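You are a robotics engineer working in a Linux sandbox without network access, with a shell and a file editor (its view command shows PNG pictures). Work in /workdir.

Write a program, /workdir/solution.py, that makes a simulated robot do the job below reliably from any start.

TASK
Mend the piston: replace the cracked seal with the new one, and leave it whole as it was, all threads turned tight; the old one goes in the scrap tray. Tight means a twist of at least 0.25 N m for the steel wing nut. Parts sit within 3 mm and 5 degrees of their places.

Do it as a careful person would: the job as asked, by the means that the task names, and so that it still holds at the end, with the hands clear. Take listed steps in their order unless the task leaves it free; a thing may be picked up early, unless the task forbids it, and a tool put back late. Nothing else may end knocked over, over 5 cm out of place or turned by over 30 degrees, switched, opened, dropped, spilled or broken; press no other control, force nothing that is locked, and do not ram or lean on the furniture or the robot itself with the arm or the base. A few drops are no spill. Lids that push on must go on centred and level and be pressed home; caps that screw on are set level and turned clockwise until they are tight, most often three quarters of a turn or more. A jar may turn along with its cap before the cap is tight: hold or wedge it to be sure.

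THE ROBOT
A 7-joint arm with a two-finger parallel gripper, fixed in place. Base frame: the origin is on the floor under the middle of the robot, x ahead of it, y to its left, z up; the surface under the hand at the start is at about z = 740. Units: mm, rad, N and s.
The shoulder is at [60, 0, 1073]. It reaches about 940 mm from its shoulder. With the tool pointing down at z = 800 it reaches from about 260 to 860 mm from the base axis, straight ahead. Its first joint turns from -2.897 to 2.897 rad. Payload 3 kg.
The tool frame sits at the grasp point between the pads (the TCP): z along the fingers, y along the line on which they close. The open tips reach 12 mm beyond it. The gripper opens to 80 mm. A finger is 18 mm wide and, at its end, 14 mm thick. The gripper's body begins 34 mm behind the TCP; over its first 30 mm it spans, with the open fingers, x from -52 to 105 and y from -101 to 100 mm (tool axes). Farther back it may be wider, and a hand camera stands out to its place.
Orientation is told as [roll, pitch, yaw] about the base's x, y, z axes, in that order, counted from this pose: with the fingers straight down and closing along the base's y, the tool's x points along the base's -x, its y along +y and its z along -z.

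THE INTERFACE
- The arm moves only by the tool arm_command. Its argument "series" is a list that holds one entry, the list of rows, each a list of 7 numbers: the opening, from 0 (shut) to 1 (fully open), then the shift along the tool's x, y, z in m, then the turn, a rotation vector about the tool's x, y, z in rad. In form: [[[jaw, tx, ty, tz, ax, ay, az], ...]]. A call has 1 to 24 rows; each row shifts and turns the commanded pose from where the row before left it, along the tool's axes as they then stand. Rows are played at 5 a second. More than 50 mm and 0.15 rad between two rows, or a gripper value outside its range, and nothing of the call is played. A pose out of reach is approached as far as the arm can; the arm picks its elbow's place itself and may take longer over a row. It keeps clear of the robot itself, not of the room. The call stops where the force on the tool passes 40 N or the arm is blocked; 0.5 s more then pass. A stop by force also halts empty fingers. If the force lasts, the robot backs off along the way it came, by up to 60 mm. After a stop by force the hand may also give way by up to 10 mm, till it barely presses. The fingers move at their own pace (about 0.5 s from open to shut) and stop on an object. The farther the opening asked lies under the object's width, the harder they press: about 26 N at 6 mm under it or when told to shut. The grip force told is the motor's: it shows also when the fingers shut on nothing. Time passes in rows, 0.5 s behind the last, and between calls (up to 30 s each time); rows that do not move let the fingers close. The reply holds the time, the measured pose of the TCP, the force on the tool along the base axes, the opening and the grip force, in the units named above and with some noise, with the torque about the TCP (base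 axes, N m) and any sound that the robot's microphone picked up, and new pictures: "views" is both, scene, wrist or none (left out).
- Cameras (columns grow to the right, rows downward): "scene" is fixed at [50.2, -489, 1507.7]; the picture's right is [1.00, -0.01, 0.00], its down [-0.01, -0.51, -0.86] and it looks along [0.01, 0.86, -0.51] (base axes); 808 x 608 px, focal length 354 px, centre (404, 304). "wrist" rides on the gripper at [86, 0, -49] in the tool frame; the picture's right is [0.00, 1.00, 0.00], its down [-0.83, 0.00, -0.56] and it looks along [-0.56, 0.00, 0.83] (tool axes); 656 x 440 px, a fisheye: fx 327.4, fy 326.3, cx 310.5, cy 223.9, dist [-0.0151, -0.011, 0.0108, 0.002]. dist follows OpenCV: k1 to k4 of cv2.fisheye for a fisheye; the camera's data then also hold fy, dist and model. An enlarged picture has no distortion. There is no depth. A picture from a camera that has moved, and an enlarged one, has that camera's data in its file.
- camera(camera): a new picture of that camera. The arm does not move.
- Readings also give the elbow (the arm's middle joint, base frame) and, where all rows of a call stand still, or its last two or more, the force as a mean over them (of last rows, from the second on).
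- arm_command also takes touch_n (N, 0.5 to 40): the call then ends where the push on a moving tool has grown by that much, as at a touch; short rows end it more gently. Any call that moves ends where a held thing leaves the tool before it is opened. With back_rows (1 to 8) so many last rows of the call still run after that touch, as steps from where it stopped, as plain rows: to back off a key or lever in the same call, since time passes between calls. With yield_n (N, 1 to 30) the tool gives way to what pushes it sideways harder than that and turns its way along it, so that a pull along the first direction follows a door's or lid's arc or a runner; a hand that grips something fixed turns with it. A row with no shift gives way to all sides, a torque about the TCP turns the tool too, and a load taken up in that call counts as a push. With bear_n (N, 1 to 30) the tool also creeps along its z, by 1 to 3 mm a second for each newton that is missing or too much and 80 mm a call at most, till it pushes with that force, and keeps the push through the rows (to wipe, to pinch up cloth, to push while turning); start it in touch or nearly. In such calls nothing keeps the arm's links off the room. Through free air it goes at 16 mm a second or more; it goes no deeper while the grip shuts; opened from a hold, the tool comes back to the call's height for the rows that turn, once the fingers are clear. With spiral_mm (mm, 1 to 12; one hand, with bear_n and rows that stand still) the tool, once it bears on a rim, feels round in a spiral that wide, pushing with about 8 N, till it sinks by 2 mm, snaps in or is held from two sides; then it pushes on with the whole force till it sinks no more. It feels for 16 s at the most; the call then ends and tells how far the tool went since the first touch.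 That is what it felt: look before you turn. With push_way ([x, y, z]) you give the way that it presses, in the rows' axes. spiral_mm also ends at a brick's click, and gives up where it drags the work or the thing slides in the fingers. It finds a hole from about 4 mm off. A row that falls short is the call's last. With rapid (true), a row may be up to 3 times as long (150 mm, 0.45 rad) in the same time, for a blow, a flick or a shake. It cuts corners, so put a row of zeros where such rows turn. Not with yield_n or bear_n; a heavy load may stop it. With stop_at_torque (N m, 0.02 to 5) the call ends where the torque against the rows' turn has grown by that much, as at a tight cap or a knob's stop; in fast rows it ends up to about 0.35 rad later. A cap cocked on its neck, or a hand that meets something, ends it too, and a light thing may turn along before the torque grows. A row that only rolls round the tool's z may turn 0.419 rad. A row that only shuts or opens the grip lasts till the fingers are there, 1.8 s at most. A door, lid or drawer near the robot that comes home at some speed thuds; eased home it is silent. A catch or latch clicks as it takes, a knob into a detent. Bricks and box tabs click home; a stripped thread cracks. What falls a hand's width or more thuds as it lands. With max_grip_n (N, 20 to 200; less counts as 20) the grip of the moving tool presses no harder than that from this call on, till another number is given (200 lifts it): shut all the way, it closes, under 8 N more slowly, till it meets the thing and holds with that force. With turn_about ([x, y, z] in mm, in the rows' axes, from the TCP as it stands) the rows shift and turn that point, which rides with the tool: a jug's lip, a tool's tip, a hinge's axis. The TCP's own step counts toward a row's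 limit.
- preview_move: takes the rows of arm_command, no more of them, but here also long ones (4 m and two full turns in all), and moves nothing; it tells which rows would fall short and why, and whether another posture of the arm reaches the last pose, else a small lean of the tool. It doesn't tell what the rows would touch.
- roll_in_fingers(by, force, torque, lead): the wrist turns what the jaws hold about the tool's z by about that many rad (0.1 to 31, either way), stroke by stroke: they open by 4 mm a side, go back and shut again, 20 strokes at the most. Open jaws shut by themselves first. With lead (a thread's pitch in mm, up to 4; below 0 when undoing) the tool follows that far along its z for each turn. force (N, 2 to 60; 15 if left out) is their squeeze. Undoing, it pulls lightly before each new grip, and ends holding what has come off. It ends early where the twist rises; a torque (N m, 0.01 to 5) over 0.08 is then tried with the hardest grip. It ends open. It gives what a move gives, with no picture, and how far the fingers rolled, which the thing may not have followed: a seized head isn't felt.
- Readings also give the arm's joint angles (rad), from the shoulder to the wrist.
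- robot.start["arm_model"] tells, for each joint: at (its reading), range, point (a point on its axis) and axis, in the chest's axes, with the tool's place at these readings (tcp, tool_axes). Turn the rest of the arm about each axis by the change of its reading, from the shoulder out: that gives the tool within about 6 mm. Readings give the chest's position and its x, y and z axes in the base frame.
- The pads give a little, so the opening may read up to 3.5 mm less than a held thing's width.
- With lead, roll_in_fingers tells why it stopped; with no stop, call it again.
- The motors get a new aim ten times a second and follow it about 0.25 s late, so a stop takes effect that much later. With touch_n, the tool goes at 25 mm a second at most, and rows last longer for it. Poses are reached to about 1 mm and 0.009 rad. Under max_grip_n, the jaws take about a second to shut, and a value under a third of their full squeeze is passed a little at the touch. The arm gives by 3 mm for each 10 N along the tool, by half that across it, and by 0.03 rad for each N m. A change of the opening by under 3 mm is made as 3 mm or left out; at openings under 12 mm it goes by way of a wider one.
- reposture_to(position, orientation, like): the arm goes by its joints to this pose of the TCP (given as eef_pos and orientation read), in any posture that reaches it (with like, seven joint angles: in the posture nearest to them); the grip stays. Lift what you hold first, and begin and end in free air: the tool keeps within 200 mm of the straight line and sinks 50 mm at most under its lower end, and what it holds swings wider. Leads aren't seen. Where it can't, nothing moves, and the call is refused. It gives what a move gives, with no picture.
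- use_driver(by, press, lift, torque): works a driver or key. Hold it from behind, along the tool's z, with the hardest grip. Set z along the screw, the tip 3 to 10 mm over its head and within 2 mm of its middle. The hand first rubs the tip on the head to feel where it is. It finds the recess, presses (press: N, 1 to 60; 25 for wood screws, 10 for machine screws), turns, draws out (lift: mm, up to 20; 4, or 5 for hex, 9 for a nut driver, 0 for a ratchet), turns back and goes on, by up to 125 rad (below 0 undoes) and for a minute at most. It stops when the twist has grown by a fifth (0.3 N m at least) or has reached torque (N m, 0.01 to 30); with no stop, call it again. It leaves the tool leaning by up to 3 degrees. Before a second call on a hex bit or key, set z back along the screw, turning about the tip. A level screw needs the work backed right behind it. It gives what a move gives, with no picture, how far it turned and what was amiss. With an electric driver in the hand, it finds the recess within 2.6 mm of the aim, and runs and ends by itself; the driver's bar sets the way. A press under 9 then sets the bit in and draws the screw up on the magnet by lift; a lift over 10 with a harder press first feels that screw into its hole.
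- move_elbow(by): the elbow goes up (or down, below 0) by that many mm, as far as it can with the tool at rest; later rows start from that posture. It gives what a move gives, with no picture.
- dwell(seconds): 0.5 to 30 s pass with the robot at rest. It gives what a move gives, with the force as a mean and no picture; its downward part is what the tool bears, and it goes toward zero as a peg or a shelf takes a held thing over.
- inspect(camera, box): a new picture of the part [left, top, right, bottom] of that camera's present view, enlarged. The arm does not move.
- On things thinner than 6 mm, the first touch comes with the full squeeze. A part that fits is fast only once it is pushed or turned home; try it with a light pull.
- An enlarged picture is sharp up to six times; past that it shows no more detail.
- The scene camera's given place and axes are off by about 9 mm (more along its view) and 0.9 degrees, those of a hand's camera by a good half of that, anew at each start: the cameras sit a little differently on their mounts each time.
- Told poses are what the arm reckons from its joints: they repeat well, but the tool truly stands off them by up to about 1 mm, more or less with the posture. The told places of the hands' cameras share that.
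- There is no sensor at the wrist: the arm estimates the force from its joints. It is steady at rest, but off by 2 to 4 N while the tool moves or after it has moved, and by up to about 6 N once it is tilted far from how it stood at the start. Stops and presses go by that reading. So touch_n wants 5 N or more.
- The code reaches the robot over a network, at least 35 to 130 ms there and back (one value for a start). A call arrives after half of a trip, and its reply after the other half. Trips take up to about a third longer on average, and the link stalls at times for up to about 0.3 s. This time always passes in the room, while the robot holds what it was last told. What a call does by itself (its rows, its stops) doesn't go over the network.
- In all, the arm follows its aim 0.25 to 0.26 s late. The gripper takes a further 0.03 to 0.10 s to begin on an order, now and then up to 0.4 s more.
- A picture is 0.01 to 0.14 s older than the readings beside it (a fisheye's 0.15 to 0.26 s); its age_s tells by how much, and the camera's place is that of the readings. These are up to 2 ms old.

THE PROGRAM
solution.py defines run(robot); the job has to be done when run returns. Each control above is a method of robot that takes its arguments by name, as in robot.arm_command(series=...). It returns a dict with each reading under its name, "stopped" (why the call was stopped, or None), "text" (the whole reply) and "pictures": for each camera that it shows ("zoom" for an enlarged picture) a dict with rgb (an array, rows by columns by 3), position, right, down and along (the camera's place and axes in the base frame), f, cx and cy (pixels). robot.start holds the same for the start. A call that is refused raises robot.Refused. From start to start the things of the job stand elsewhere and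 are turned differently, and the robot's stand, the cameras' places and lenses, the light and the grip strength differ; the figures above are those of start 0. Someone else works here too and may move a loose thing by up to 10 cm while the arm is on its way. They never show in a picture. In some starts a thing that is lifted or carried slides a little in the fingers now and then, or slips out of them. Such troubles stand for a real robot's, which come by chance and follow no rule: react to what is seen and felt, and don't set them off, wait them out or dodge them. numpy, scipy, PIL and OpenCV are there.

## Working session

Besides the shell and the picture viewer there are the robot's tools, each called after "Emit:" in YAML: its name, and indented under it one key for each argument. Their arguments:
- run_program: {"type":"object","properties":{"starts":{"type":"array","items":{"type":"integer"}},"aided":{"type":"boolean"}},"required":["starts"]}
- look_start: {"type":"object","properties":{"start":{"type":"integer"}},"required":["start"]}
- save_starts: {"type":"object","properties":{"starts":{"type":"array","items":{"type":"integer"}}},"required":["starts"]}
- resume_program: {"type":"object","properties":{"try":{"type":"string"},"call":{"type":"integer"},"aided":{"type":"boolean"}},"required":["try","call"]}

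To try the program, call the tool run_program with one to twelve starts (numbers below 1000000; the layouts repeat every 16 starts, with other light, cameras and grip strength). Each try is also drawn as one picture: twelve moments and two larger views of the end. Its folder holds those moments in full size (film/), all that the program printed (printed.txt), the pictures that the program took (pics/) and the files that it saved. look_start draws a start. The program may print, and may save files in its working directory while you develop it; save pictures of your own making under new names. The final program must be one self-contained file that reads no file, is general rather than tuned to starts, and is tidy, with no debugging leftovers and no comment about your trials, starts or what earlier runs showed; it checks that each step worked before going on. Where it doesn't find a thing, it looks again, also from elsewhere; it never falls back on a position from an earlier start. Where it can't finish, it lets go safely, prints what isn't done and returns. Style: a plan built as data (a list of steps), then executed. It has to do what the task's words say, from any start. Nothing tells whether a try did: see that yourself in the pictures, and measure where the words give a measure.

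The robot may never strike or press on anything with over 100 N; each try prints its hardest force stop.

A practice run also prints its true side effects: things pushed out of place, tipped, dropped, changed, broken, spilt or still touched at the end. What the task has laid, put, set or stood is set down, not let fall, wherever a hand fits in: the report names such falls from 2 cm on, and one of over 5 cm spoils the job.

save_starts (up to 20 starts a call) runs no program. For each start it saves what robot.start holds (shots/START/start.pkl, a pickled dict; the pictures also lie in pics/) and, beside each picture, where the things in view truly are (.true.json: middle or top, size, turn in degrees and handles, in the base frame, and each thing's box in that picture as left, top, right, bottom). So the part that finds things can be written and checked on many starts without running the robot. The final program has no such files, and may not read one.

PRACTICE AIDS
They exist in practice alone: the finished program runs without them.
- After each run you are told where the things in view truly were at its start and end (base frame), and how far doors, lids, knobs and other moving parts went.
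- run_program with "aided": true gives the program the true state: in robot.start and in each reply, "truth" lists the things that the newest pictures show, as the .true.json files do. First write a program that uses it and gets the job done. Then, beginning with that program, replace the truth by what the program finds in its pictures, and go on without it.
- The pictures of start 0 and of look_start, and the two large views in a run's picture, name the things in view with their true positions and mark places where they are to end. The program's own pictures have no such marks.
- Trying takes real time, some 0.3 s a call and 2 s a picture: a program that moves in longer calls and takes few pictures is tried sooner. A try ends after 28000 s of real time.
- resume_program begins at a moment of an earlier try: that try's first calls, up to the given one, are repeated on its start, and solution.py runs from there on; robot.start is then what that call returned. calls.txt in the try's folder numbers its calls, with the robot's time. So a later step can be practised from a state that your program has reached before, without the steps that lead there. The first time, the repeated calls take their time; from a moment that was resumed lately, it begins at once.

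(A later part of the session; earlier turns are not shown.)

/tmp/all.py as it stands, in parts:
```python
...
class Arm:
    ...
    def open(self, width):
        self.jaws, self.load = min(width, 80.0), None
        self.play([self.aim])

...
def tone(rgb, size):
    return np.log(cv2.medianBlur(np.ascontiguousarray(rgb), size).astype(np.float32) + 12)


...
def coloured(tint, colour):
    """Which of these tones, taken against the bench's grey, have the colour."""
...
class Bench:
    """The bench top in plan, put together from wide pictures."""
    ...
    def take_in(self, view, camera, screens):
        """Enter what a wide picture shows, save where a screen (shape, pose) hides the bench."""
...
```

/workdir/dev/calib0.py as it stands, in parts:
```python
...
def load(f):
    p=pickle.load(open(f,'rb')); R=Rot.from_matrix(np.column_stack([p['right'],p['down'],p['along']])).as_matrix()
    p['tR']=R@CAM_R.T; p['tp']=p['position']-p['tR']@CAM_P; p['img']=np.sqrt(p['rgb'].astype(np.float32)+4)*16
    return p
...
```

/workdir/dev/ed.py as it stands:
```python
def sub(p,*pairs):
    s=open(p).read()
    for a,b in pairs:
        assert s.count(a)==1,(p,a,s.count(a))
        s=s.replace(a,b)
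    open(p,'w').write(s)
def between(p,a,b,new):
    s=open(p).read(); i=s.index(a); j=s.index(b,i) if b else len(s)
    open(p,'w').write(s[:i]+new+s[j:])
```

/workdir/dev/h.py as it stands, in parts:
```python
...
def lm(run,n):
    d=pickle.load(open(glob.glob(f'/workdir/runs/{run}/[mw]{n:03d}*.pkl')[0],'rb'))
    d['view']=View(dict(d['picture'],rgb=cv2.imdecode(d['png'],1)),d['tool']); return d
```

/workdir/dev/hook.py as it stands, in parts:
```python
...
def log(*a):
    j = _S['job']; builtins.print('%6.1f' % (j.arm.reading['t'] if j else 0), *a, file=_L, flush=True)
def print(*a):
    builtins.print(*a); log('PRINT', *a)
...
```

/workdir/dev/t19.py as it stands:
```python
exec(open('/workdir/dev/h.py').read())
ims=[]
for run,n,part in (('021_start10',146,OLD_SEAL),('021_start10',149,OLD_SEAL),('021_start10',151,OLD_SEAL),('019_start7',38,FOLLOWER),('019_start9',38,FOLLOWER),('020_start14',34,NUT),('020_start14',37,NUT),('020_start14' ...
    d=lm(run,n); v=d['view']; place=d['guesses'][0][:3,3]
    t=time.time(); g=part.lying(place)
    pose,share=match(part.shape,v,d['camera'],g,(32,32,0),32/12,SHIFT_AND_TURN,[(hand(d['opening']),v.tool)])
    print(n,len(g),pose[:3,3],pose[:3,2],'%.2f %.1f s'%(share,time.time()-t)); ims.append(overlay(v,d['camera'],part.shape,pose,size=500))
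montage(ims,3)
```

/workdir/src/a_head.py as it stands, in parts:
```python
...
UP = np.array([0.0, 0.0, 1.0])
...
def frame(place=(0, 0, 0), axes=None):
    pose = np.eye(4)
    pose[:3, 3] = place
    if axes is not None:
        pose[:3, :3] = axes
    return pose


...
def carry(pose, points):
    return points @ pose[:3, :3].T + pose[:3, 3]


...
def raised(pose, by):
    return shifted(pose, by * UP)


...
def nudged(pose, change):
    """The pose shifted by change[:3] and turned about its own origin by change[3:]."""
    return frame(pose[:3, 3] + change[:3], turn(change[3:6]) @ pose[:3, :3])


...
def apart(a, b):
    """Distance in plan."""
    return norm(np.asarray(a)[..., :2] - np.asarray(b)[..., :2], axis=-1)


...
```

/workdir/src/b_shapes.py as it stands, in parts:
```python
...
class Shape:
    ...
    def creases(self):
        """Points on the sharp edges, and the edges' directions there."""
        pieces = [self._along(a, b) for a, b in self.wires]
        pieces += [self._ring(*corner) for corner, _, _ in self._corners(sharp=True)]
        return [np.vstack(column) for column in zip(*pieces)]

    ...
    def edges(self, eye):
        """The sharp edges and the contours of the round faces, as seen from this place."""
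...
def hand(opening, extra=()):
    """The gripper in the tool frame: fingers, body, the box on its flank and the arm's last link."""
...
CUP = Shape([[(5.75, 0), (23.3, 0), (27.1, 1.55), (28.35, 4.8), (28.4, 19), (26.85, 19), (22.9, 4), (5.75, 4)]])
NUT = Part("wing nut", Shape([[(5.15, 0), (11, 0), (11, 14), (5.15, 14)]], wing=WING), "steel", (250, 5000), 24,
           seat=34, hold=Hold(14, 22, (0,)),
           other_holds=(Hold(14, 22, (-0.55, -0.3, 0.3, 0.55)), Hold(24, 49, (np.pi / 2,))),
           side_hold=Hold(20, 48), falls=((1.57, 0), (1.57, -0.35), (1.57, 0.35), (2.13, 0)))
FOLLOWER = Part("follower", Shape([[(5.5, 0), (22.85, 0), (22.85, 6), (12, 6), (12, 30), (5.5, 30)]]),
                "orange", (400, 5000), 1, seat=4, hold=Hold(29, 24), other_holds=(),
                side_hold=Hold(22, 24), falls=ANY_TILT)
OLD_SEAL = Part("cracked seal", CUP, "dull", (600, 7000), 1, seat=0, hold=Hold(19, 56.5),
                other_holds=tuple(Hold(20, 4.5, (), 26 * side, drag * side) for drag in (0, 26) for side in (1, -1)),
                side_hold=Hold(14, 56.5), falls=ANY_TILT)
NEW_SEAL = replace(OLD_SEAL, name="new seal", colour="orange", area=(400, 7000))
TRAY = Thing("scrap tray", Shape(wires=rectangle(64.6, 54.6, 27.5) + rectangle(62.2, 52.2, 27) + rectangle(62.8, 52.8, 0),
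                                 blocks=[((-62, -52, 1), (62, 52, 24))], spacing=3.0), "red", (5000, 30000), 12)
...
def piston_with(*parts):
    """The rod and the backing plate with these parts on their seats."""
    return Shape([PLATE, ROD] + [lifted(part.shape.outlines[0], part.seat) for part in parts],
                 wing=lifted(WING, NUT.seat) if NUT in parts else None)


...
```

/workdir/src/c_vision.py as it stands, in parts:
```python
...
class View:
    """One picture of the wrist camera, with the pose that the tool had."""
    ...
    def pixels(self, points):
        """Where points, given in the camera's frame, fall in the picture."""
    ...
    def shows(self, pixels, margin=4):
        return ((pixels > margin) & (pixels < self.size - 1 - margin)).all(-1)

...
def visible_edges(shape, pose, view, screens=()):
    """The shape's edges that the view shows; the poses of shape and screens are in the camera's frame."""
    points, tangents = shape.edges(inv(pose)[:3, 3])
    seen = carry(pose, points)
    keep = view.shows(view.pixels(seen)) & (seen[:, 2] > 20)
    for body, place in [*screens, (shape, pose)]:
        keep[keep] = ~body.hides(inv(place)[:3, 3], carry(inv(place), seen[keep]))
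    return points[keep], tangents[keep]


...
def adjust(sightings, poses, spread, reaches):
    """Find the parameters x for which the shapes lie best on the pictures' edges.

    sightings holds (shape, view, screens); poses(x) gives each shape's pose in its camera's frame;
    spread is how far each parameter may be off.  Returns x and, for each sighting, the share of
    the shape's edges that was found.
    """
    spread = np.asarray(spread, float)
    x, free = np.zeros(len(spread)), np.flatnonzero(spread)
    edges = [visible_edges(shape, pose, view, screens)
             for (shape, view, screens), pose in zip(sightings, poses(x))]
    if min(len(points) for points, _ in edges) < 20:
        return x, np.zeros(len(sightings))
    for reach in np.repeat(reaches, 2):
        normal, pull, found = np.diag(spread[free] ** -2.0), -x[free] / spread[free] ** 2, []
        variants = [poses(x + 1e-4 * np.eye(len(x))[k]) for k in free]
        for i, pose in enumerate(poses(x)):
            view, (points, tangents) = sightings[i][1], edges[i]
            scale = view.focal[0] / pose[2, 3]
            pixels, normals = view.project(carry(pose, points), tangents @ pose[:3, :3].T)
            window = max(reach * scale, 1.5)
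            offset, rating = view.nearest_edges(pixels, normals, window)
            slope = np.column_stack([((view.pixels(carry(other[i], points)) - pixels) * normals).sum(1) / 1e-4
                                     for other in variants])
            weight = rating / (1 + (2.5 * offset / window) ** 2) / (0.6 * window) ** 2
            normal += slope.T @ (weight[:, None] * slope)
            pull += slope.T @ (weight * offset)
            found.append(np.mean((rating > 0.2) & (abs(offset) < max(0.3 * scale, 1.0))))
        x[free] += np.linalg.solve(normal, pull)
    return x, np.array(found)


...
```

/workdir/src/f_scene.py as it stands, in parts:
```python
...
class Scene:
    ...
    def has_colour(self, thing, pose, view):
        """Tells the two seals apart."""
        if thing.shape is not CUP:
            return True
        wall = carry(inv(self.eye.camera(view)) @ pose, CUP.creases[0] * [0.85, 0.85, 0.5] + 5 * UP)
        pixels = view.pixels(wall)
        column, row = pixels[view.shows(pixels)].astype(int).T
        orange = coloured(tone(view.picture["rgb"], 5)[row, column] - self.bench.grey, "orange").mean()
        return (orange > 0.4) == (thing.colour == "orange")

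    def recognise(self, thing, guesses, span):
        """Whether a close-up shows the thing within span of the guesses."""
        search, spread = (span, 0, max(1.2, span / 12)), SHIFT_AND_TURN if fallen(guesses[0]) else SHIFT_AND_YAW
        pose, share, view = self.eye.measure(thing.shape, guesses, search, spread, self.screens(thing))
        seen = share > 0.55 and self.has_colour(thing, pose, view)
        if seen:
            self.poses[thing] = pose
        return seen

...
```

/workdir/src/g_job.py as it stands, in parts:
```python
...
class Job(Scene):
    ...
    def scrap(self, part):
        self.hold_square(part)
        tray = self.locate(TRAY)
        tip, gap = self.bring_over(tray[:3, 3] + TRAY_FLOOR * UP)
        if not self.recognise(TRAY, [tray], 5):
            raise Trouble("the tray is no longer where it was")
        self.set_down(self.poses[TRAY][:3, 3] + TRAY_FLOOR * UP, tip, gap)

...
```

View /tmp/v.png

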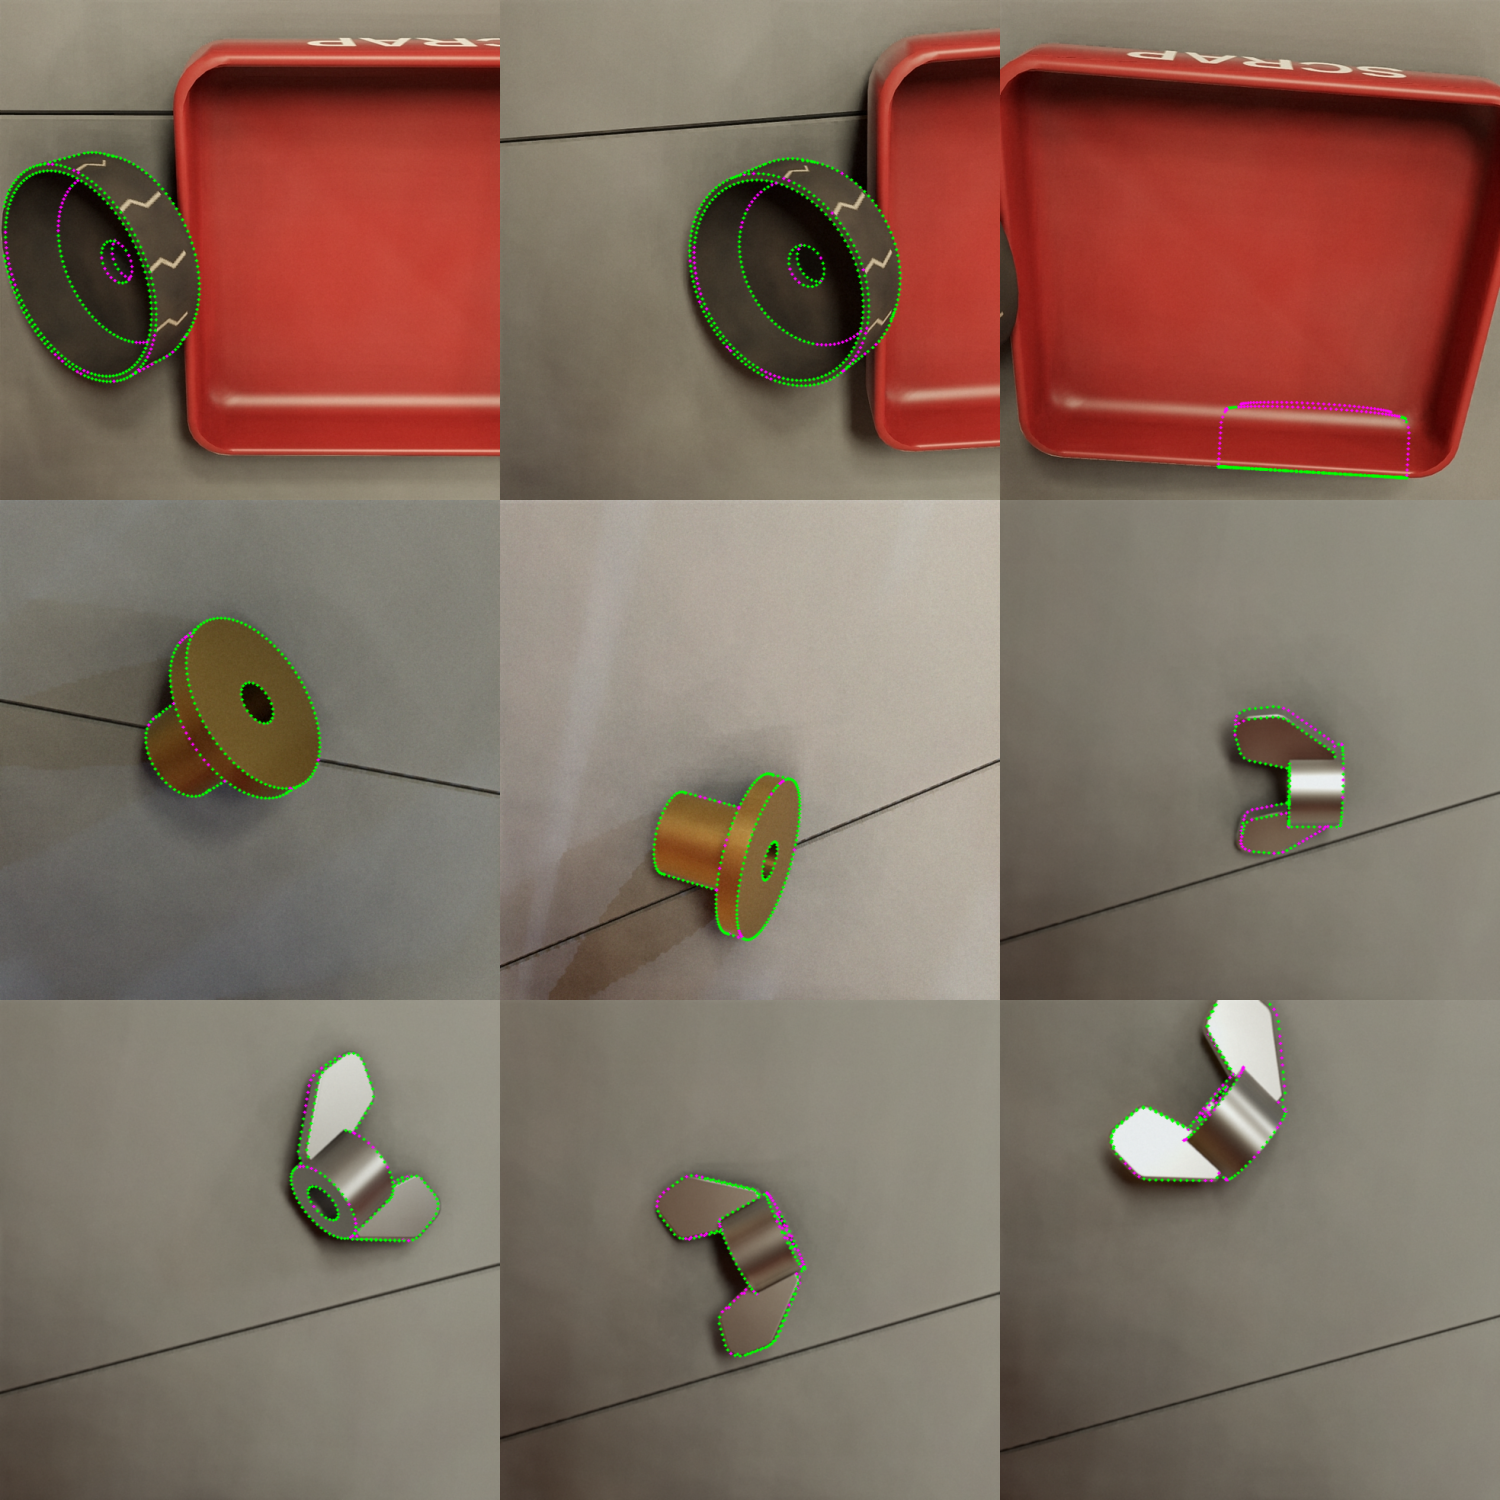

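```bash
cd /workdir && python3 - <<'EOF'
exec(open('dev/ed.py').read())
sub('src/c_vision.py',
('''    """The shape's edges that the view shows; the poses of shape and screens are in the camera's frame."""''',
 '''    """The shape's edges that the view shows, without doubles; all poses are in the camera's frame."""'''),
("""    return points[keep], tangents[keep]
""","""    cells = np.round(seen[keep, :2] / seen[keep, 2:] * pose[2, 3] / (0.6 * shape.spacing))
    keep = np.flatnonzero(keep)[np.sort(np.unique(cells @ [1, 1j], return_index=True)[1])]
    return points[keep], tangents[keep]
"""),
("""            found.append(np.mean((rating > 0.2) & (abs(offset) < max(0.3 * scale, 1.0))))
""","""            hits = (rating > 0.2) & (abs(offset) < max(0.3 * scale, 1.0))
            found.append(hits.sum() / max(len(hits), 0.4 * len(shape.creases[0])))
"""),
("view, (points, tangents) = sightings[i][1], edges[i]","(shape, view, _), (points, tangents) = sightings[i], edges[i]"),
("""    the shape's edges that was found.
""","""    the shape's edges that was found, which is low too where the shape is mostly hidden.
"""))
sub('src/f_scene.py',
("""        orange = coloured(tone(view.picture["rgb"], 5)[row, column] - self.bench.grey, "orange").mean()
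        return (orange > 0.4) == (thing.colour == "orange")
""","""        return coloured(tone(view.picture["rgb"], 5)[row, column] - self.bench.grey, thing.colour).mean() > 0.45
"""))
EOF
cat > dev/t18.py <<'EOF'
exec(open('/workdir/dev/h.py').read())
import re,collections
P={p.name:p for p in (OLD_SEAL,NEW_SEAL,FOLLOWER,NUT)}
SH={'cup':CUP,'nut':NUT.shape,'follower':FOLLOWER.shape,'tray':TRAY.shape}
res=collections.defaultdict(list); col=[]
for run in ('017_start13','017_start15','017_start11','017_start3','017_start5','019_start7','019_start9','020_start4','021_start14','021_start13','021_start10'):
    b=Bench()
    for l in open(f'runs/{run}/log.txt'):
        w=re.search(r' wide (\d+)',l)
        if w: d=lm(run,int(w[1])); b.take_in(d['view'],d['camera'],[])
        m=re.search(r'match (\d+)_(\w+) .*share ([\d.]+)',l)
        if not m or float(m[3])<0.5: continue
        d=pickle.load(open(f'runs/{run}/m{m[1]}_{m[2]}.pkl','rb')); v=View(dict(d['picture'],rgb=cv2.imdecode(d['png'],1)),d['tool'])
        shape=SH.get(m[2]) or piston_with(OLD_SEAL,FOLLOWER,NUT); held=d['pose'][2,3]<100; ic=inv(d['camera'])
        scr=[(hand(d['opening']),ic@(np.eye(4) if held else v.tool))]
        if not held and d['piston'] is not None and m[2]!='piston':
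            scr+=[(piston_with(),ic@d['piston'])]+[(P[n].shape,ic@raised(d['piston'],P[n].seat)) for n in d['stack'] if P[n].shape is not shape or apart(d['pose'][:3,3],d['piston'][:3,3])>10]
        n=len(visible_edges(shape,ic@d['pose'],v,scr)[0])
        x,f=adjust([(shape,v,scr)],lambda x:[ic@nudged(d['pose'],x)],(1,1,1,0,0,0.1),(0.4,))
        res[m[2],bool(held)].append((round(float(f[0]),2),float(m[3]),round(n/len(shape.creases[0]),2),run[-7:],m[1]))
        if shape is CUP and not held:
            wall=carry(ic@d['pose'],CUP.creases[0]*[.85,.85,.5]+5*UP); px=v.pixels(wall); c,r=px[v.shows(px)].astype(int).T
            t=tone(v.picture['rgb'],5)[r,c]-b.grey; col.append((round(float(coloured(t,'orange').mean()),2),round(float(coloured(t,'dull').mean()),2),run[-7:],m[1]))
for k,v in res.items(): print(k,len(v),'mean change %.3f'%np.mean([a[0]-a[1] for a in v]),'min vis',min(a[2] for a in v if a[0]>.55),'\n   ',sorted(v)[:9 if k!=('nut',False) else 22])
print(sorted(col,key=lambda c:max(c[:2]))[:12])
EOF
python3 dev/t18.py; python3 dev/t19.py
```

```text
('piston', False) 44 mean change 0.010 min vis 0.45 
    [(0.74, 0.75, 0.48, 'start11', '003'), (0.75, 0.75, 0.48, 'start14', '003'), (0.76, 0.76, 0.48, '_start3', '003'), (0.76, 0.76, 0.48, '_start5', '003'), (0.76, 0.77, 0.48, 'start13', '003'), (0.77, 0.77, 0.48, 'start13', '003'), (0.77, 0.78, 0.47, 'start10', '003'), (0.78, 0.76, 0.46, 'start11', '005'), (0.78, 0.77, 0.47, '_start9', '005')]
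('cup', False) 97 mean change -0.009 min vis 0.55 
    [(0.39, 0.53, 0.36, 'start10', '267'), (0.41, 0.6, 0.36, 'start10', '265'), (0.73, 0.74, 0.63, 'start13', '010'), (0.75, 0.76, 0.62, 'start13', '010'), (0.8, 0.79, 0.55, '_start4', '054'), (0.81, 0.83, 0.75, 'start13', '035'), (0.82, 0.83, 0.8, '_start3', '040'), (0.84, 0.84, 0.8, '_start7', '056'), (0.84, 0.85, 0.74, '_start3', '035')]
('tray', False) 45 mean change -0.033 min vis 0.64 
    [(0.5, 0.57, 0.65, 'start13', '039'), (0.5, 0.57, 0.65, 'start15', '040'), (0.51, 0.64, 0.65, '_start7', '055'), (0.55, 0.7, 0.65, 'start13', '105'), (0.57, 0.73, 0.65, '_start9', '049'), (0.61, 0.73, 0.65, '_start3', '039'), (0.61, 0.75, 0.64, 'start11', '042'), (0.61, 0.75, 0.65, '_start4', '059'), (0.62, 0.77, 0.66, 'start11', '046')]
('nut', False) 383 mean change 0.013 min vis 0.48 
    [(0.13, 0.5, 0.11, 'start10', '066'), (0.13, 0.62, 0.09, 'start10', '062'), (0.17, 0.5, 0.16, 'start10', '080'), (0.18, 0.53, 0.18, 'start10', '098'), (0.21, 0.78, 0.12, 'start10', '076'), (0.36, 0.5, 0.51, 'start14', '044'), (0.4, 0.5, 0.47, 'start14', '053'), (0.41, 0.51, 0.48, 'start10', '078'), (0.41, 0.53, 0.47, 'start10', '064'), (0.54, 0.57, 0.58, 'start10', '120'), (0.59, 0.56, 0.48, 'start13', '084'), (0.6, 0.58, 0.65, 'start14', '138'), (0.62, 0.6, 0.67, 'start14', '082'), (0.63, 0.58, 0.6, '_start3', '055'), (0.63, 0.63, 0.61, 'start10', '030'), (0.64, 0.61, 0.61, 'start13', '030'), (0.64, 0.62, 0.66, 'start13', '046'), (0.65, 0.63, 0.64, 'start15', '063'), (0.65, 0.67, 0.7, '_start4', '071'), (0.65, 0.68, 0.7, 'start10', '116'), (0.66, 0.62, 0.58, 'start14', '031'), (0.68, 0.67, 0.56, 'start13', '034')]
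('nut', True) 74 mean change -0.005 min vis 0.46 
    [(0.69, 0.73, 0.69, 'start10', '107'), (0.75, 0.75, 0.55, 'start15', '066'), (0.75, 0.76, 0.49, 'start11', '075'), (0.75, 0.77, 0.68, 'start13', '083'), (0.75, 0.78, 0.5, '_start7', '070'), (0.77, 0.75, 0.68, 'start13', '081'), (0.77, 0.76, 0.5, '_start3', '058'), (0.77, 0.76, 0.5, '_start4', '027'), (0.77, 0.77, 0.51, '_start4', '081')]
('follower', False) 67 mean change -0.009 min vis 0.51 
    [(0.8, 0.88, 0.6, '_start9', '065'), (0.83, 0.84, 0.74, 'start14', '133'), (0.84, 0.85, 0.73, '_start3', '050'), (0.84, 0.86, 0.74, '_start5', '047'), (0.84, 0.88, 0.59, '_start3', '054'), (0.85, 0.86, 0.72, '_start4', '066'), (0.85, 0.89, 0.55, '_start7', '066'), (0.85, 0.91, 0.59, '_start4', '070'), (0.86, 0.85, 0.72, 'start15', '054')]
('follower', True) 47 mean change -0.007 min vis 0.38 
    [(0.81, 0.85, 0.38, '_start9', '041'), (0.87, 0.87, 0.43, '_start7', '047'), (0.87, 0.87, 0.6, 'start14', '136'), (0.87, 0.88, 0.56, '_start7', '065'), (0.87, 0.89, 0.6, 'start14', '135'), (0.87, 0.9, 0.57, '_start9', '036'), (0.87, 0.9, 0.59, '_start9', '064'), (0.88, 0.88, 0.56, '_start3', '033'), (0.89, 0.89, 0.56, 'start13', '088')]
('cup', True) 63 mean change 0.002 min vis 0.57 
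    [(0.69, 0.7, 0.73, 'start11', '043'), (0.69, 0.71, 0.74, 'start14', '123'), (0.72, 0.72, 0.73, 'start14', '125'), (0.75, 0.76, 0.75, 'start14', '112'), (0.78, 0.78, 0.73, 'start11', '039'), (0.8, 0.77, 0.72, '_start3', '036'), (0.8, 0.78, 0.73, 'start14', '131'), (0.8, 0.79, 0.72, '_start3', '038'), (0.8, 0.8, 0.57, 'start14', '119')]
[(0.6, 0.39, 'start13', '010'), (0.62, 0.37, 'start13', '010'), (0.69, 0.12, 'start13', '052'), (0.79, 0.13, 'start13', '118'), (0.8, 0.12, '_start3', '045'), (0.8, 0.13, '_start5', '046'), (0.8, 0.14, 'start14', '132'), (0.81, 0.12, '_start4', '065'), (0.82, 0.12, 'start15', '053'), (0.82, 0.13, 'start11', '052'), (0.82, 0.06, '_start5', '042'), (0.82, 0.12, '_start9', '055')]
146 206 [542.48 428.84 755.6 ] [ 0.43 -0.43  0.79] 0.81 3.7 s
149 206 [542.45 428.78 755.72] [ 0.43 -0.43  0.79] 0.82 3.7 s
151 206 [504.94 527.34 753.68] [0.58 0.58 0.57] 0.41 3.6 s
38 206 [323.96 399.71 761.52] [ 0.91  0.12 -0.39] 0.92 3.4 s
38 206 [602.83 208.   762.1 ] [ 0.23 -0.9  -0.38] 0.90 3.2 s
34 112 [532.55 259.93 751.53] [ 0.46 -0.89 -0.04] 0.70 1.8 s
37 112 [505.74 266.53 756.04] [-0.76  0.36 -0.54] 0.84 1.9 s
51 112 [525.94 239.95 750.09] [ 0.83 -0.56  0.03] 0.71 1.7 s
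54 112 [496.79 226.24 749.41] [-0.26 -0.97  0.01] 0.72 1.7 s
```

```bash
cd /workdir && python3 - <<'EOF'
exec(open('dev/ed.py').read())
sub('src/f_scene.py',
("""        return coloured(tone(view.picture["rgb"], 5)[row, column] - self.bench.grey, thing.colour).mean() > 0.45
""","""        orange = coloured(tone(view.picture["rgb"], 5)[row, column] - self.bench.grey, "orange").mean()
        return (orange > 0.35) == (thing.colour == "orange")
"""))
import cv2,glob,numpy as np
ims=[cv2.resize(cv2.imread(glob.glob(f'runs/{r}/m{n:03d}*.jpg')[0]),(600,600),interpolation=cv2.INTER_AREA) for r,n in (('021_start10',120),('021_start13',84),('021_start14',138),('017_start13',39),('019_start7',55),('021_start13',10))]
cv2.imwrite('/tmp/v.png',np.vstack([np.hstack(ims[:3]),np.hstack(ims[3:])]))
EOF
```

```text
(no output)
```

View /tmp/v.png

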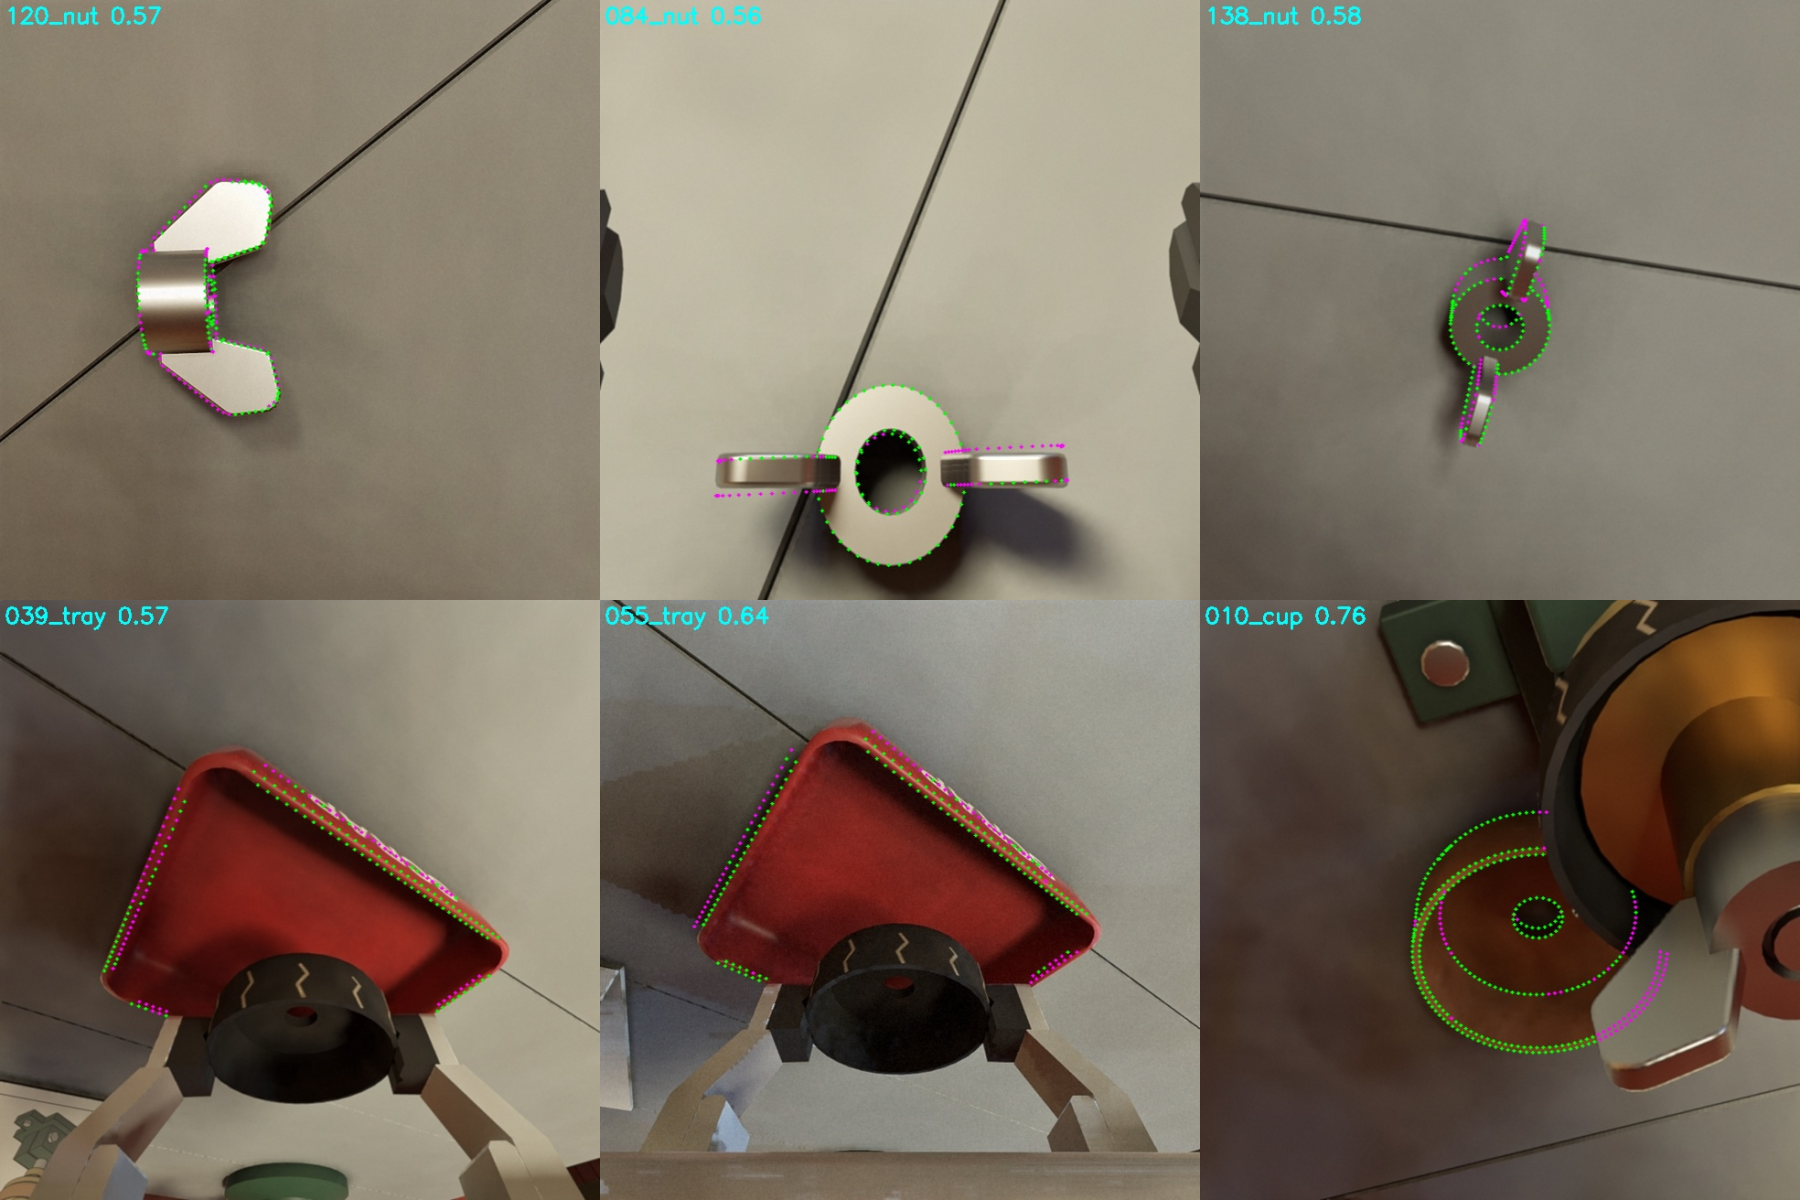

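```bash
cd /workdir && python3 - <<'EOF'
exec(open('dev/ed.py').read())
sub('src/f_scene.py',("def recognise(self, thing, guesses, span):","def recognise(self, thing, guesses, span, least=0.5):"),
("seen = share > 0.55 and self.has_colour(thing","seen = share > least and self.has_colour(thing"))
sub('src/g_job.py',("self.recognise(TRAY, [tray], 5)","self.recognise(TRAY, [tray], 5, least=0.42)"))
EOF
dev/build.sh; cp -r src /tmp/src_022
```

```text
1398 /tmp/clean.py
```

Emit:
run_program:
  starts: [106,107,108,109,110,111,112,113]
  aided: true

```text
start 106: the program ran to its end; ended at 681 s after 487 calls; force stops 0; side effects: none; picture: runs/022_start106/film.png
truly, at the start (base frame, mm): backing plate middle [658.0, 304.0, 813.0], turned -45.0 degrees; new seal middle [597.0, 223.0, 749.0], turned 56.0 degrees; brass follower middle [658.0, 304.0, 835.0], turned -45.0 degrees; steel wing nut middle [658.0, 304.0, 864.0], turned -45.0 degrees; cracked seal middle [658.0, 304.0, 825.0], turned -45.0 degrees; scrap tray top [488.0, 488.0, 744.0], turned -45.0 degrees; scrap tray middle [488.0, 488.0, 754.0], turned -45.0 degrees
truly, at the end (base frame, mm): backing plate middle [658.0, 303.0, 813.0], turned -41.0 degrees; new seal middle [657.0, 305.0, 825.0], turned 49.0 degrees; brass follower middle [657.0, 304.0, 835.0], turned -41.0 degrees; steel wing nut middle [658.0, 304.0, 864.0], turned -58.0 degrees; cracked seal middle [487.0, 488.0, 753.0], turned 9.0 degrees; scrap tray top [488.0, 488.0, 744.0], turned -45.0 degrees; scrap tray middle [488.0, 488.0, 754.0], turned -45.0 degrees
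Trouble: the wing nut slipped out of the fingers.
Trouble: the wing nut slipped out of the fingers.
Trouble: the wing nut slipped out of the fingers.
Trouble: the wing nut slipped out of the fingers.
Trouble: the new seal is no longer where it was.
Trouble: the wing nut slipped out of the fingers.
The piston has its new seal, and the cracked one is in the scrap tray.

start 107: the program ran to its end; ended at 551 s after 387 calls; force stops 0; side effects: none; picture: runs/022_start107/film.png
truly, at the start (base frame, mm): backing plate middle [680.0, -100.0, 813.0], turned -90.0 degrees; new seal middle [491.0, -164.0, 749.0], turned 74.0 degrees; brass follower middle [680.0, -100.0, 835.0], turned -90.0 degrees; steel wing nut middle [680.0, -100.0, 864.0], turned -90.0 degrees; cracked seal middle [680.0, -100.0, 825.0], turned -90.0 degrees; scrap tray top [690.0, 150.0, 744.0], turned -90.0 degrees
truly, at the end (base frame, mm): backing plate middle [680.0, -100.0, 813.0], turned -90.0 degrees; new seal middle [680.0, -101.0, 825.0], turned 86.0 degrees; brass follower middle [680.0, -101.0, 835.0], turned -90.0 degrees; steel wing nut middle [680.0, -100.0, 864.0], turned -103.0 degrees; cracked seal middle [691.0, 151.0, 753.0], turned -112.0 degrees; scrap tray top [690.0, 150.0, 744.0], turned -90.0 degrees
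The piston has its new seal, and the cracked one is in the scrap tray.

start 108: the program ran to its end; ended at 627 s after 435 calls; force stops 0; side effects: none; picture: runs/022_start108/film.png
truly, at the start (base frame, mm): backing plate middle [658.0, 304.0, 813.0], turned -45.0 degrees; new seal middle [811.0, 248.0, 749.0], turned -21.0 degrees; brass follower middle [658.0, 304.0, 835.0], turned -45.0 degrees; steel wing nut middle [658.0, 304.0, 864.0], turned -45.0 degrees; cracked seal middle [658.0, 304.0, 825.0], turned -45.0 degrees; scrap tray top [634.0, 185.0, 744.0], turned -106.0 degrees
truly, at the end (base frame, mm): backing plate middle [658.0, 304.0, 813.0], turned -45.0 degrees; new seal middle [658.0, 304.0, 825.0], turned -23.0 degrees; brass follower middle [657.0, 305.0, 835.0], turned -41.0 degrees; steel wing nut middle [658.0, 304.0, 864.0], turned 119.0 degrees; cracked seal middle [635.0, 185.0, 753.0], turned -130.0 degrees; scrap tray top [634.0, 185.0, 744.0], turned -106.0 degrees; scrap tray middle [634.0, 185.0, 754.0], turned -106.0 degrees
Trouble: the wing nut is no longer where it was.
The piston has its new seal, and the cracked one is in the scrap tray.

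start 109: the program ran to its end; ended at 639 s after 441 calls; force stops 0; side effects: none; picture: runs/022_start109/film.png
truly, at the start (base frame, mm): backing plate middle [780.0, -200.0, 813.0], turned -90.0 degrees; new seal middle [849.0, -250.0, 749.0], turned -27.0 degrees; brass follower middle [780.0, -200.0, 835.0], turned -90.0 degrees; steel wing nut middle [780.0, -200.0, 864.0], turned -90.0 degrees; cracked seal middle [780.0, -200.0, 825.0], turned -90.0 degrees; scrap tray top [790.0, 50.0, 744.0], turned -90.0 degrees
truly, at the end (base frame, mm): backing plate middle [780.0, -200.0, 813.0], turned -90.0 degrees; new seal middle [780.0, -201.0, 825.0], turned 168.0 degrees; brass follower middle [780.0, -200.0, 835.0], turned -84.0 degrees; steel wing nut middle [780.0, -200.0, 864.0], turned -109.0 degrees; cracked seal middle [792.0, 48.0, 753.0], turned -41.0 degrees; scrap tray top [790.0, 50.0, 744.0], turned -90.0 degrees; scrap tray middle [790.0, 50.0, 754.0], turned -90.0 degrees
The piston has its new seal, and the cracked one is in the scrap tray.

start 110: the program ran to its end; ended at 615 s after 445 calls; force stops 0; side effects: none; picture: runs/022_start110/film.png
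truly, at the start (base frame, mm): backing plate middle [658.0, 446.0, 813.0], turned -45.0 degrees; new seal middle [708.0, 152.0, 749.0], turned -97.0 degrees; brass follower middle [658.0, 446.0, 835.0], turned -45.0 degrees; steel wing nut middle [658.0, 446.0, 864.0], turned -45.0 degrees; cracked seal middle [658.0, 446.0, 825.0], turned -45.0 degrees; scrap tray top [488.0, 629.0, 744.0], turned -45.0 degrees
truly, at the end (base frame, mm): backing plate middle [657.0, 446.0, 813.0], turned -45.0 degrees; new seal middle [658.0, 446.0, 825.0], turned -73.0 degrees; brass follower middle [658.0, 446.0, 835.0], turned -45.0 degrees; steel wing nut middle [658.0, 446.0, 864.0], turned 128.0 degrees; cracked seal middle [487.0, 629.0, 753.0], turned -71.0 degrees; scrap tray top [488.0, 629.0, 744.0], turned -45.0 degrees
Trouble: the wing nut is no longer where it was.
The piston has its new seal, and the cracked one is in the scrap tray.

start 111: the program ran to its end; ended at 567 s after 402 calls; force stops 0; side effects: none; picture: runs/022_start111/film.png
truly, at the start (base frame, mm): backing plate middle [693.0, 339.0, 813.0], turned -45.0 degrees; new seal middle [836.0, 238.0, 749.0], turned -74.0 degrees; brass follower middle [693.0, 339.0, 835.0], turned -45.0 degrees; steel wing nut middle [693.0, 339.0, 864.0], turned -45.0 degrees; cracked seal middle [693.0, 339.0, 825.0], turned -45.0 degrees; scrap tray top [523.0, 523.0, 744.0], turned -45.0 degrees; scrap tray middle [523.0, 523.0, 754.0], turned -45.0 degrees
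truly, at the end (base frame, mm): backing plate middle [693.0, 340.0, 813.0], turned -45.0 degrees; new seal middle [694.0, 340.0, 825.0], turned -63.0 degrees; brass follower middle [693.0, 339.0, 835.0], turned -39.0 degrees; steel wing nut middle [693.0, 339.0, 864.0], turned -43.0 degrees; cracked seal middle [525.0, 525.0, 753.0], turned 5.0 degrees; scrap tray top [523.0, 523.0, 744.0], turned -45.0 degrees; scrap tray middle [523.0, 523.0, 754.0], turned -45.0 degrees
The piston has its new seal, and the cracked one is in the scrap tray.

start 112: the program ran to its end; ended at 628 s after 442 calls; force stops 0; side effects: none; picture: runs/022_start112/film.png
truly, at the start (base frame, mm): backing plate middle [622.0, 481.0, 813.0], turned -45.0 degrees; new seal middle [717.0, 374.0, 749.0], turned 32.0 degrees; brass follower middle [622.0, 481.0, 835.0], turned -45.0 degrees; steel wing nut middle [622.0, 481.0, 864.0], turned -45.0 degrees; cracked seal middle [622.0, 481.0, 825.0], turned -45.0 degrees; scrap tray top [453.0, 665.0, 744.0], turned -45.0 degrees
truly, at the end (base frame, mm): backing plate middle [623.0, 480.0, 813.0], turned -46.0 degrees; new seal middle [623.0, 481.0, 825.0], turned 89.0 degrees; brass follower middle [622.0, 481.0, 835.0], turned -46.0 degrees; steel wing nut middle [622.0, 481.0, 864.0], turned 115.0 degrees; cracked seal middle [455.0, 663.0, 753.0], turned -11.0 degrees; scrap tray top [453.0, 665.0, 744.0], turned -45.0 degrees
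Trouble: the wing nut slipped out of the fingers.
The piston has its new seal, and the cracked one is in the scrap tray.

start 113: the program ran to its end; ended at 576 s after 417 calls; force stops 0; side effects: none; picture: runs/022_start113/film.png
truly, at the start (base frame, mm): backing plate middle [622.0, 410.0, 813.0], turned -45.0 degrees; new seal middle [522.0, 312.0, 749.0], turned -25.0 degrees; brass follower middle [622.0, 410.0, 835.0], turned -45.0 degrees; steel wing nut middle [622.0, 410.0, 864.0], turned -45.0 degrees; cracked seal middle [622.0, 410.0, 825.0], turned -45.0 degrees; scrap tray top [452.0, 594.0, 744.0], turned -45.0 degrees
truly, at the end (base frame, mm): backing plate middle [622.0, 411.0, 813.0], turned -44.0 degrees; new seal middle [623.0, 410.0, 825.0], turned -23.0 degrees; brass follower middle [621.0, 410.0, 835.0], turned -43.0 degrees; steel wing nut middle [622.0, 410.0, 864.0], turned -55.0 degrees; cracked seal middle [452.0, 595.0, 753.0], turned -65.0 degrees; scrap tray top [452.0, 594.0, 744.0], turned -45.0 degrees
The piston has its new seal, and the cracked one is in the scrap tray.
```

```bash
cd /workdir && cat dev/slips.py | head -30; python3 dev/slips.py 22; grep -n -B3 "PRINT" runs/022_start106/log.txt | grep "#" | cut -c1-250; grep "twist" runs/022_*/log.txt | awk '{a[$1]=$NF} END{for(k in a) print k,a[k]}' | sort | awk -F: '{print $1, $2}' | head -20; for r in runs/022_*; do grep twist $r/log.txt | tail -3 | awk '{printf "%s ", $3}'; echo $r; done
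```

```text
import re,glob,sys
for f in sorted(glob.glob('/workdir/runs/0*/log.txt')):
    if len(sys.argv)>1 and f.split('/')[-2]<sys.argv[1]: continue
    L=open(f).read().split('\n')
    for i,l in enumerate(L):
        m=re.search(r'PRINT Trouble: the (.*) slipped',l)
        if not m: continue
        name=m.group(1)
        call=next((x for x in L[i::-1] if re.search(r' #\d+ ',x)),'')
        pos=re.search(r'\[([-\d., ]+)\]',call).group(1)
        tr=[x.split(name)[1] for x in L[max(0,i-4):i+8] if 'TRUE' in x and name in x]
        print(f.split('/')[-2],l.split()[0],name,'tcp',pos,'thud' if 'thud' in call else '',tr[-1:] )
143- 172.7       #120 9  [696.4, 138.5, 934.3] [0.004, -0.002, -0.143] F [0.5, 0.2, -0.3] Tz -0.08 o 0.0 ['heard: thud', 'stopped in row 7: the held thing left the tool; the commanded pose is now the measured one']
172- 210.8       #143 2  [648.7, 28.2, 754.7] [0.0, -0.377, 0.904] F [0.2, -0.5, 1.5] Tz 0.0 o 48.9 
174- 212.4       #144 7  [648.0, 28.1, 840.1] [-0.002, -0.379, 0.902] F [1.0, 0.8, 0.0] Tz -0.17 o 0.0 ['stopped in row 4: the held thing left the tool; the commanded pose is now the measured one']
194- 234.6       #159 2  [647.9, 24.2, 754.7] [0.0, -0.377, 0.902] F [0.9, 1.1, 0.4] Tz 0.07 o 48.9 
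196- 235.7       #160 7  [647.2, 24.2, 920.6] [-0.007, -0.382, 0.906] F [0.2, -2.0, 0.6] Tz -0.13 o 0.0 ['heard: thud', 'stopped in row 7: the held thing left the tool; the commanded pose is now the measured one']
216- 257.9       #174 2  [644.3, 10.4, 755.0] [0.0, 0.496, 0.96] F [0.3, -1.7, 2.5] Tz -0.02 o 46.0 
218- 259.5       #175 7  [644.2, 9.8, 796.2] [-0.005, 0.494, 0.96] F [2.3, -0.4, -0.4] Tz -0.25 o 0.0 ['stopped in row 2: the held thing left the tool; the commanded pose is now the measured one']
354- 374.3       #261 5  [597.2, 223.3, 801.7] [-0.004, 0.005, 0.4] F [0.2, -0.5, 0.9] Tz -0.14 o 78.5 
485- 477.5       #343 10  [588.5, 146.3, 920.1] [-0.003, -0.002, -0.07] F [-0.1, -0.2, 0.9] Tz -0.07 o 0.0 ['heard: thud', 'stopped in row 4: the held thing left the tool; the commanded pose is now the measured one']
637- 678.2       #487 9  [434.3, 189.7, 1069.7] [0.004, 0.0, 0.478] F [0.4, -1.1, -0.1] Tz -0.13 o 66.0 
runs/022_start106/log.txt  0.69
runs/022_start107/log.txt  0.67
runs/022_start108/log.txt  0.77
runs/022_start109/log.txt  0.67
runs/022_start110/log.txt  0.58
runs/022_start111/log.txt  0.62
runs/022_start112/log.txt  0.62
runs/022_start113/log.txt  0.77
0.51 0.57 0.69 runs/022_start106
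0.50 0.57 0.67 runs/022_start107
0.52 0.55 0.77 runs/022_start108
0.39 0.49 0.67 runs/022_start109
0.57 0.49 0.58 runs/022_start110
0.37 0.62 runs/022_start111
0.56 0.48 0.62 runs/022_start112
0.39 0.48 0.77 runs/022_start113
```

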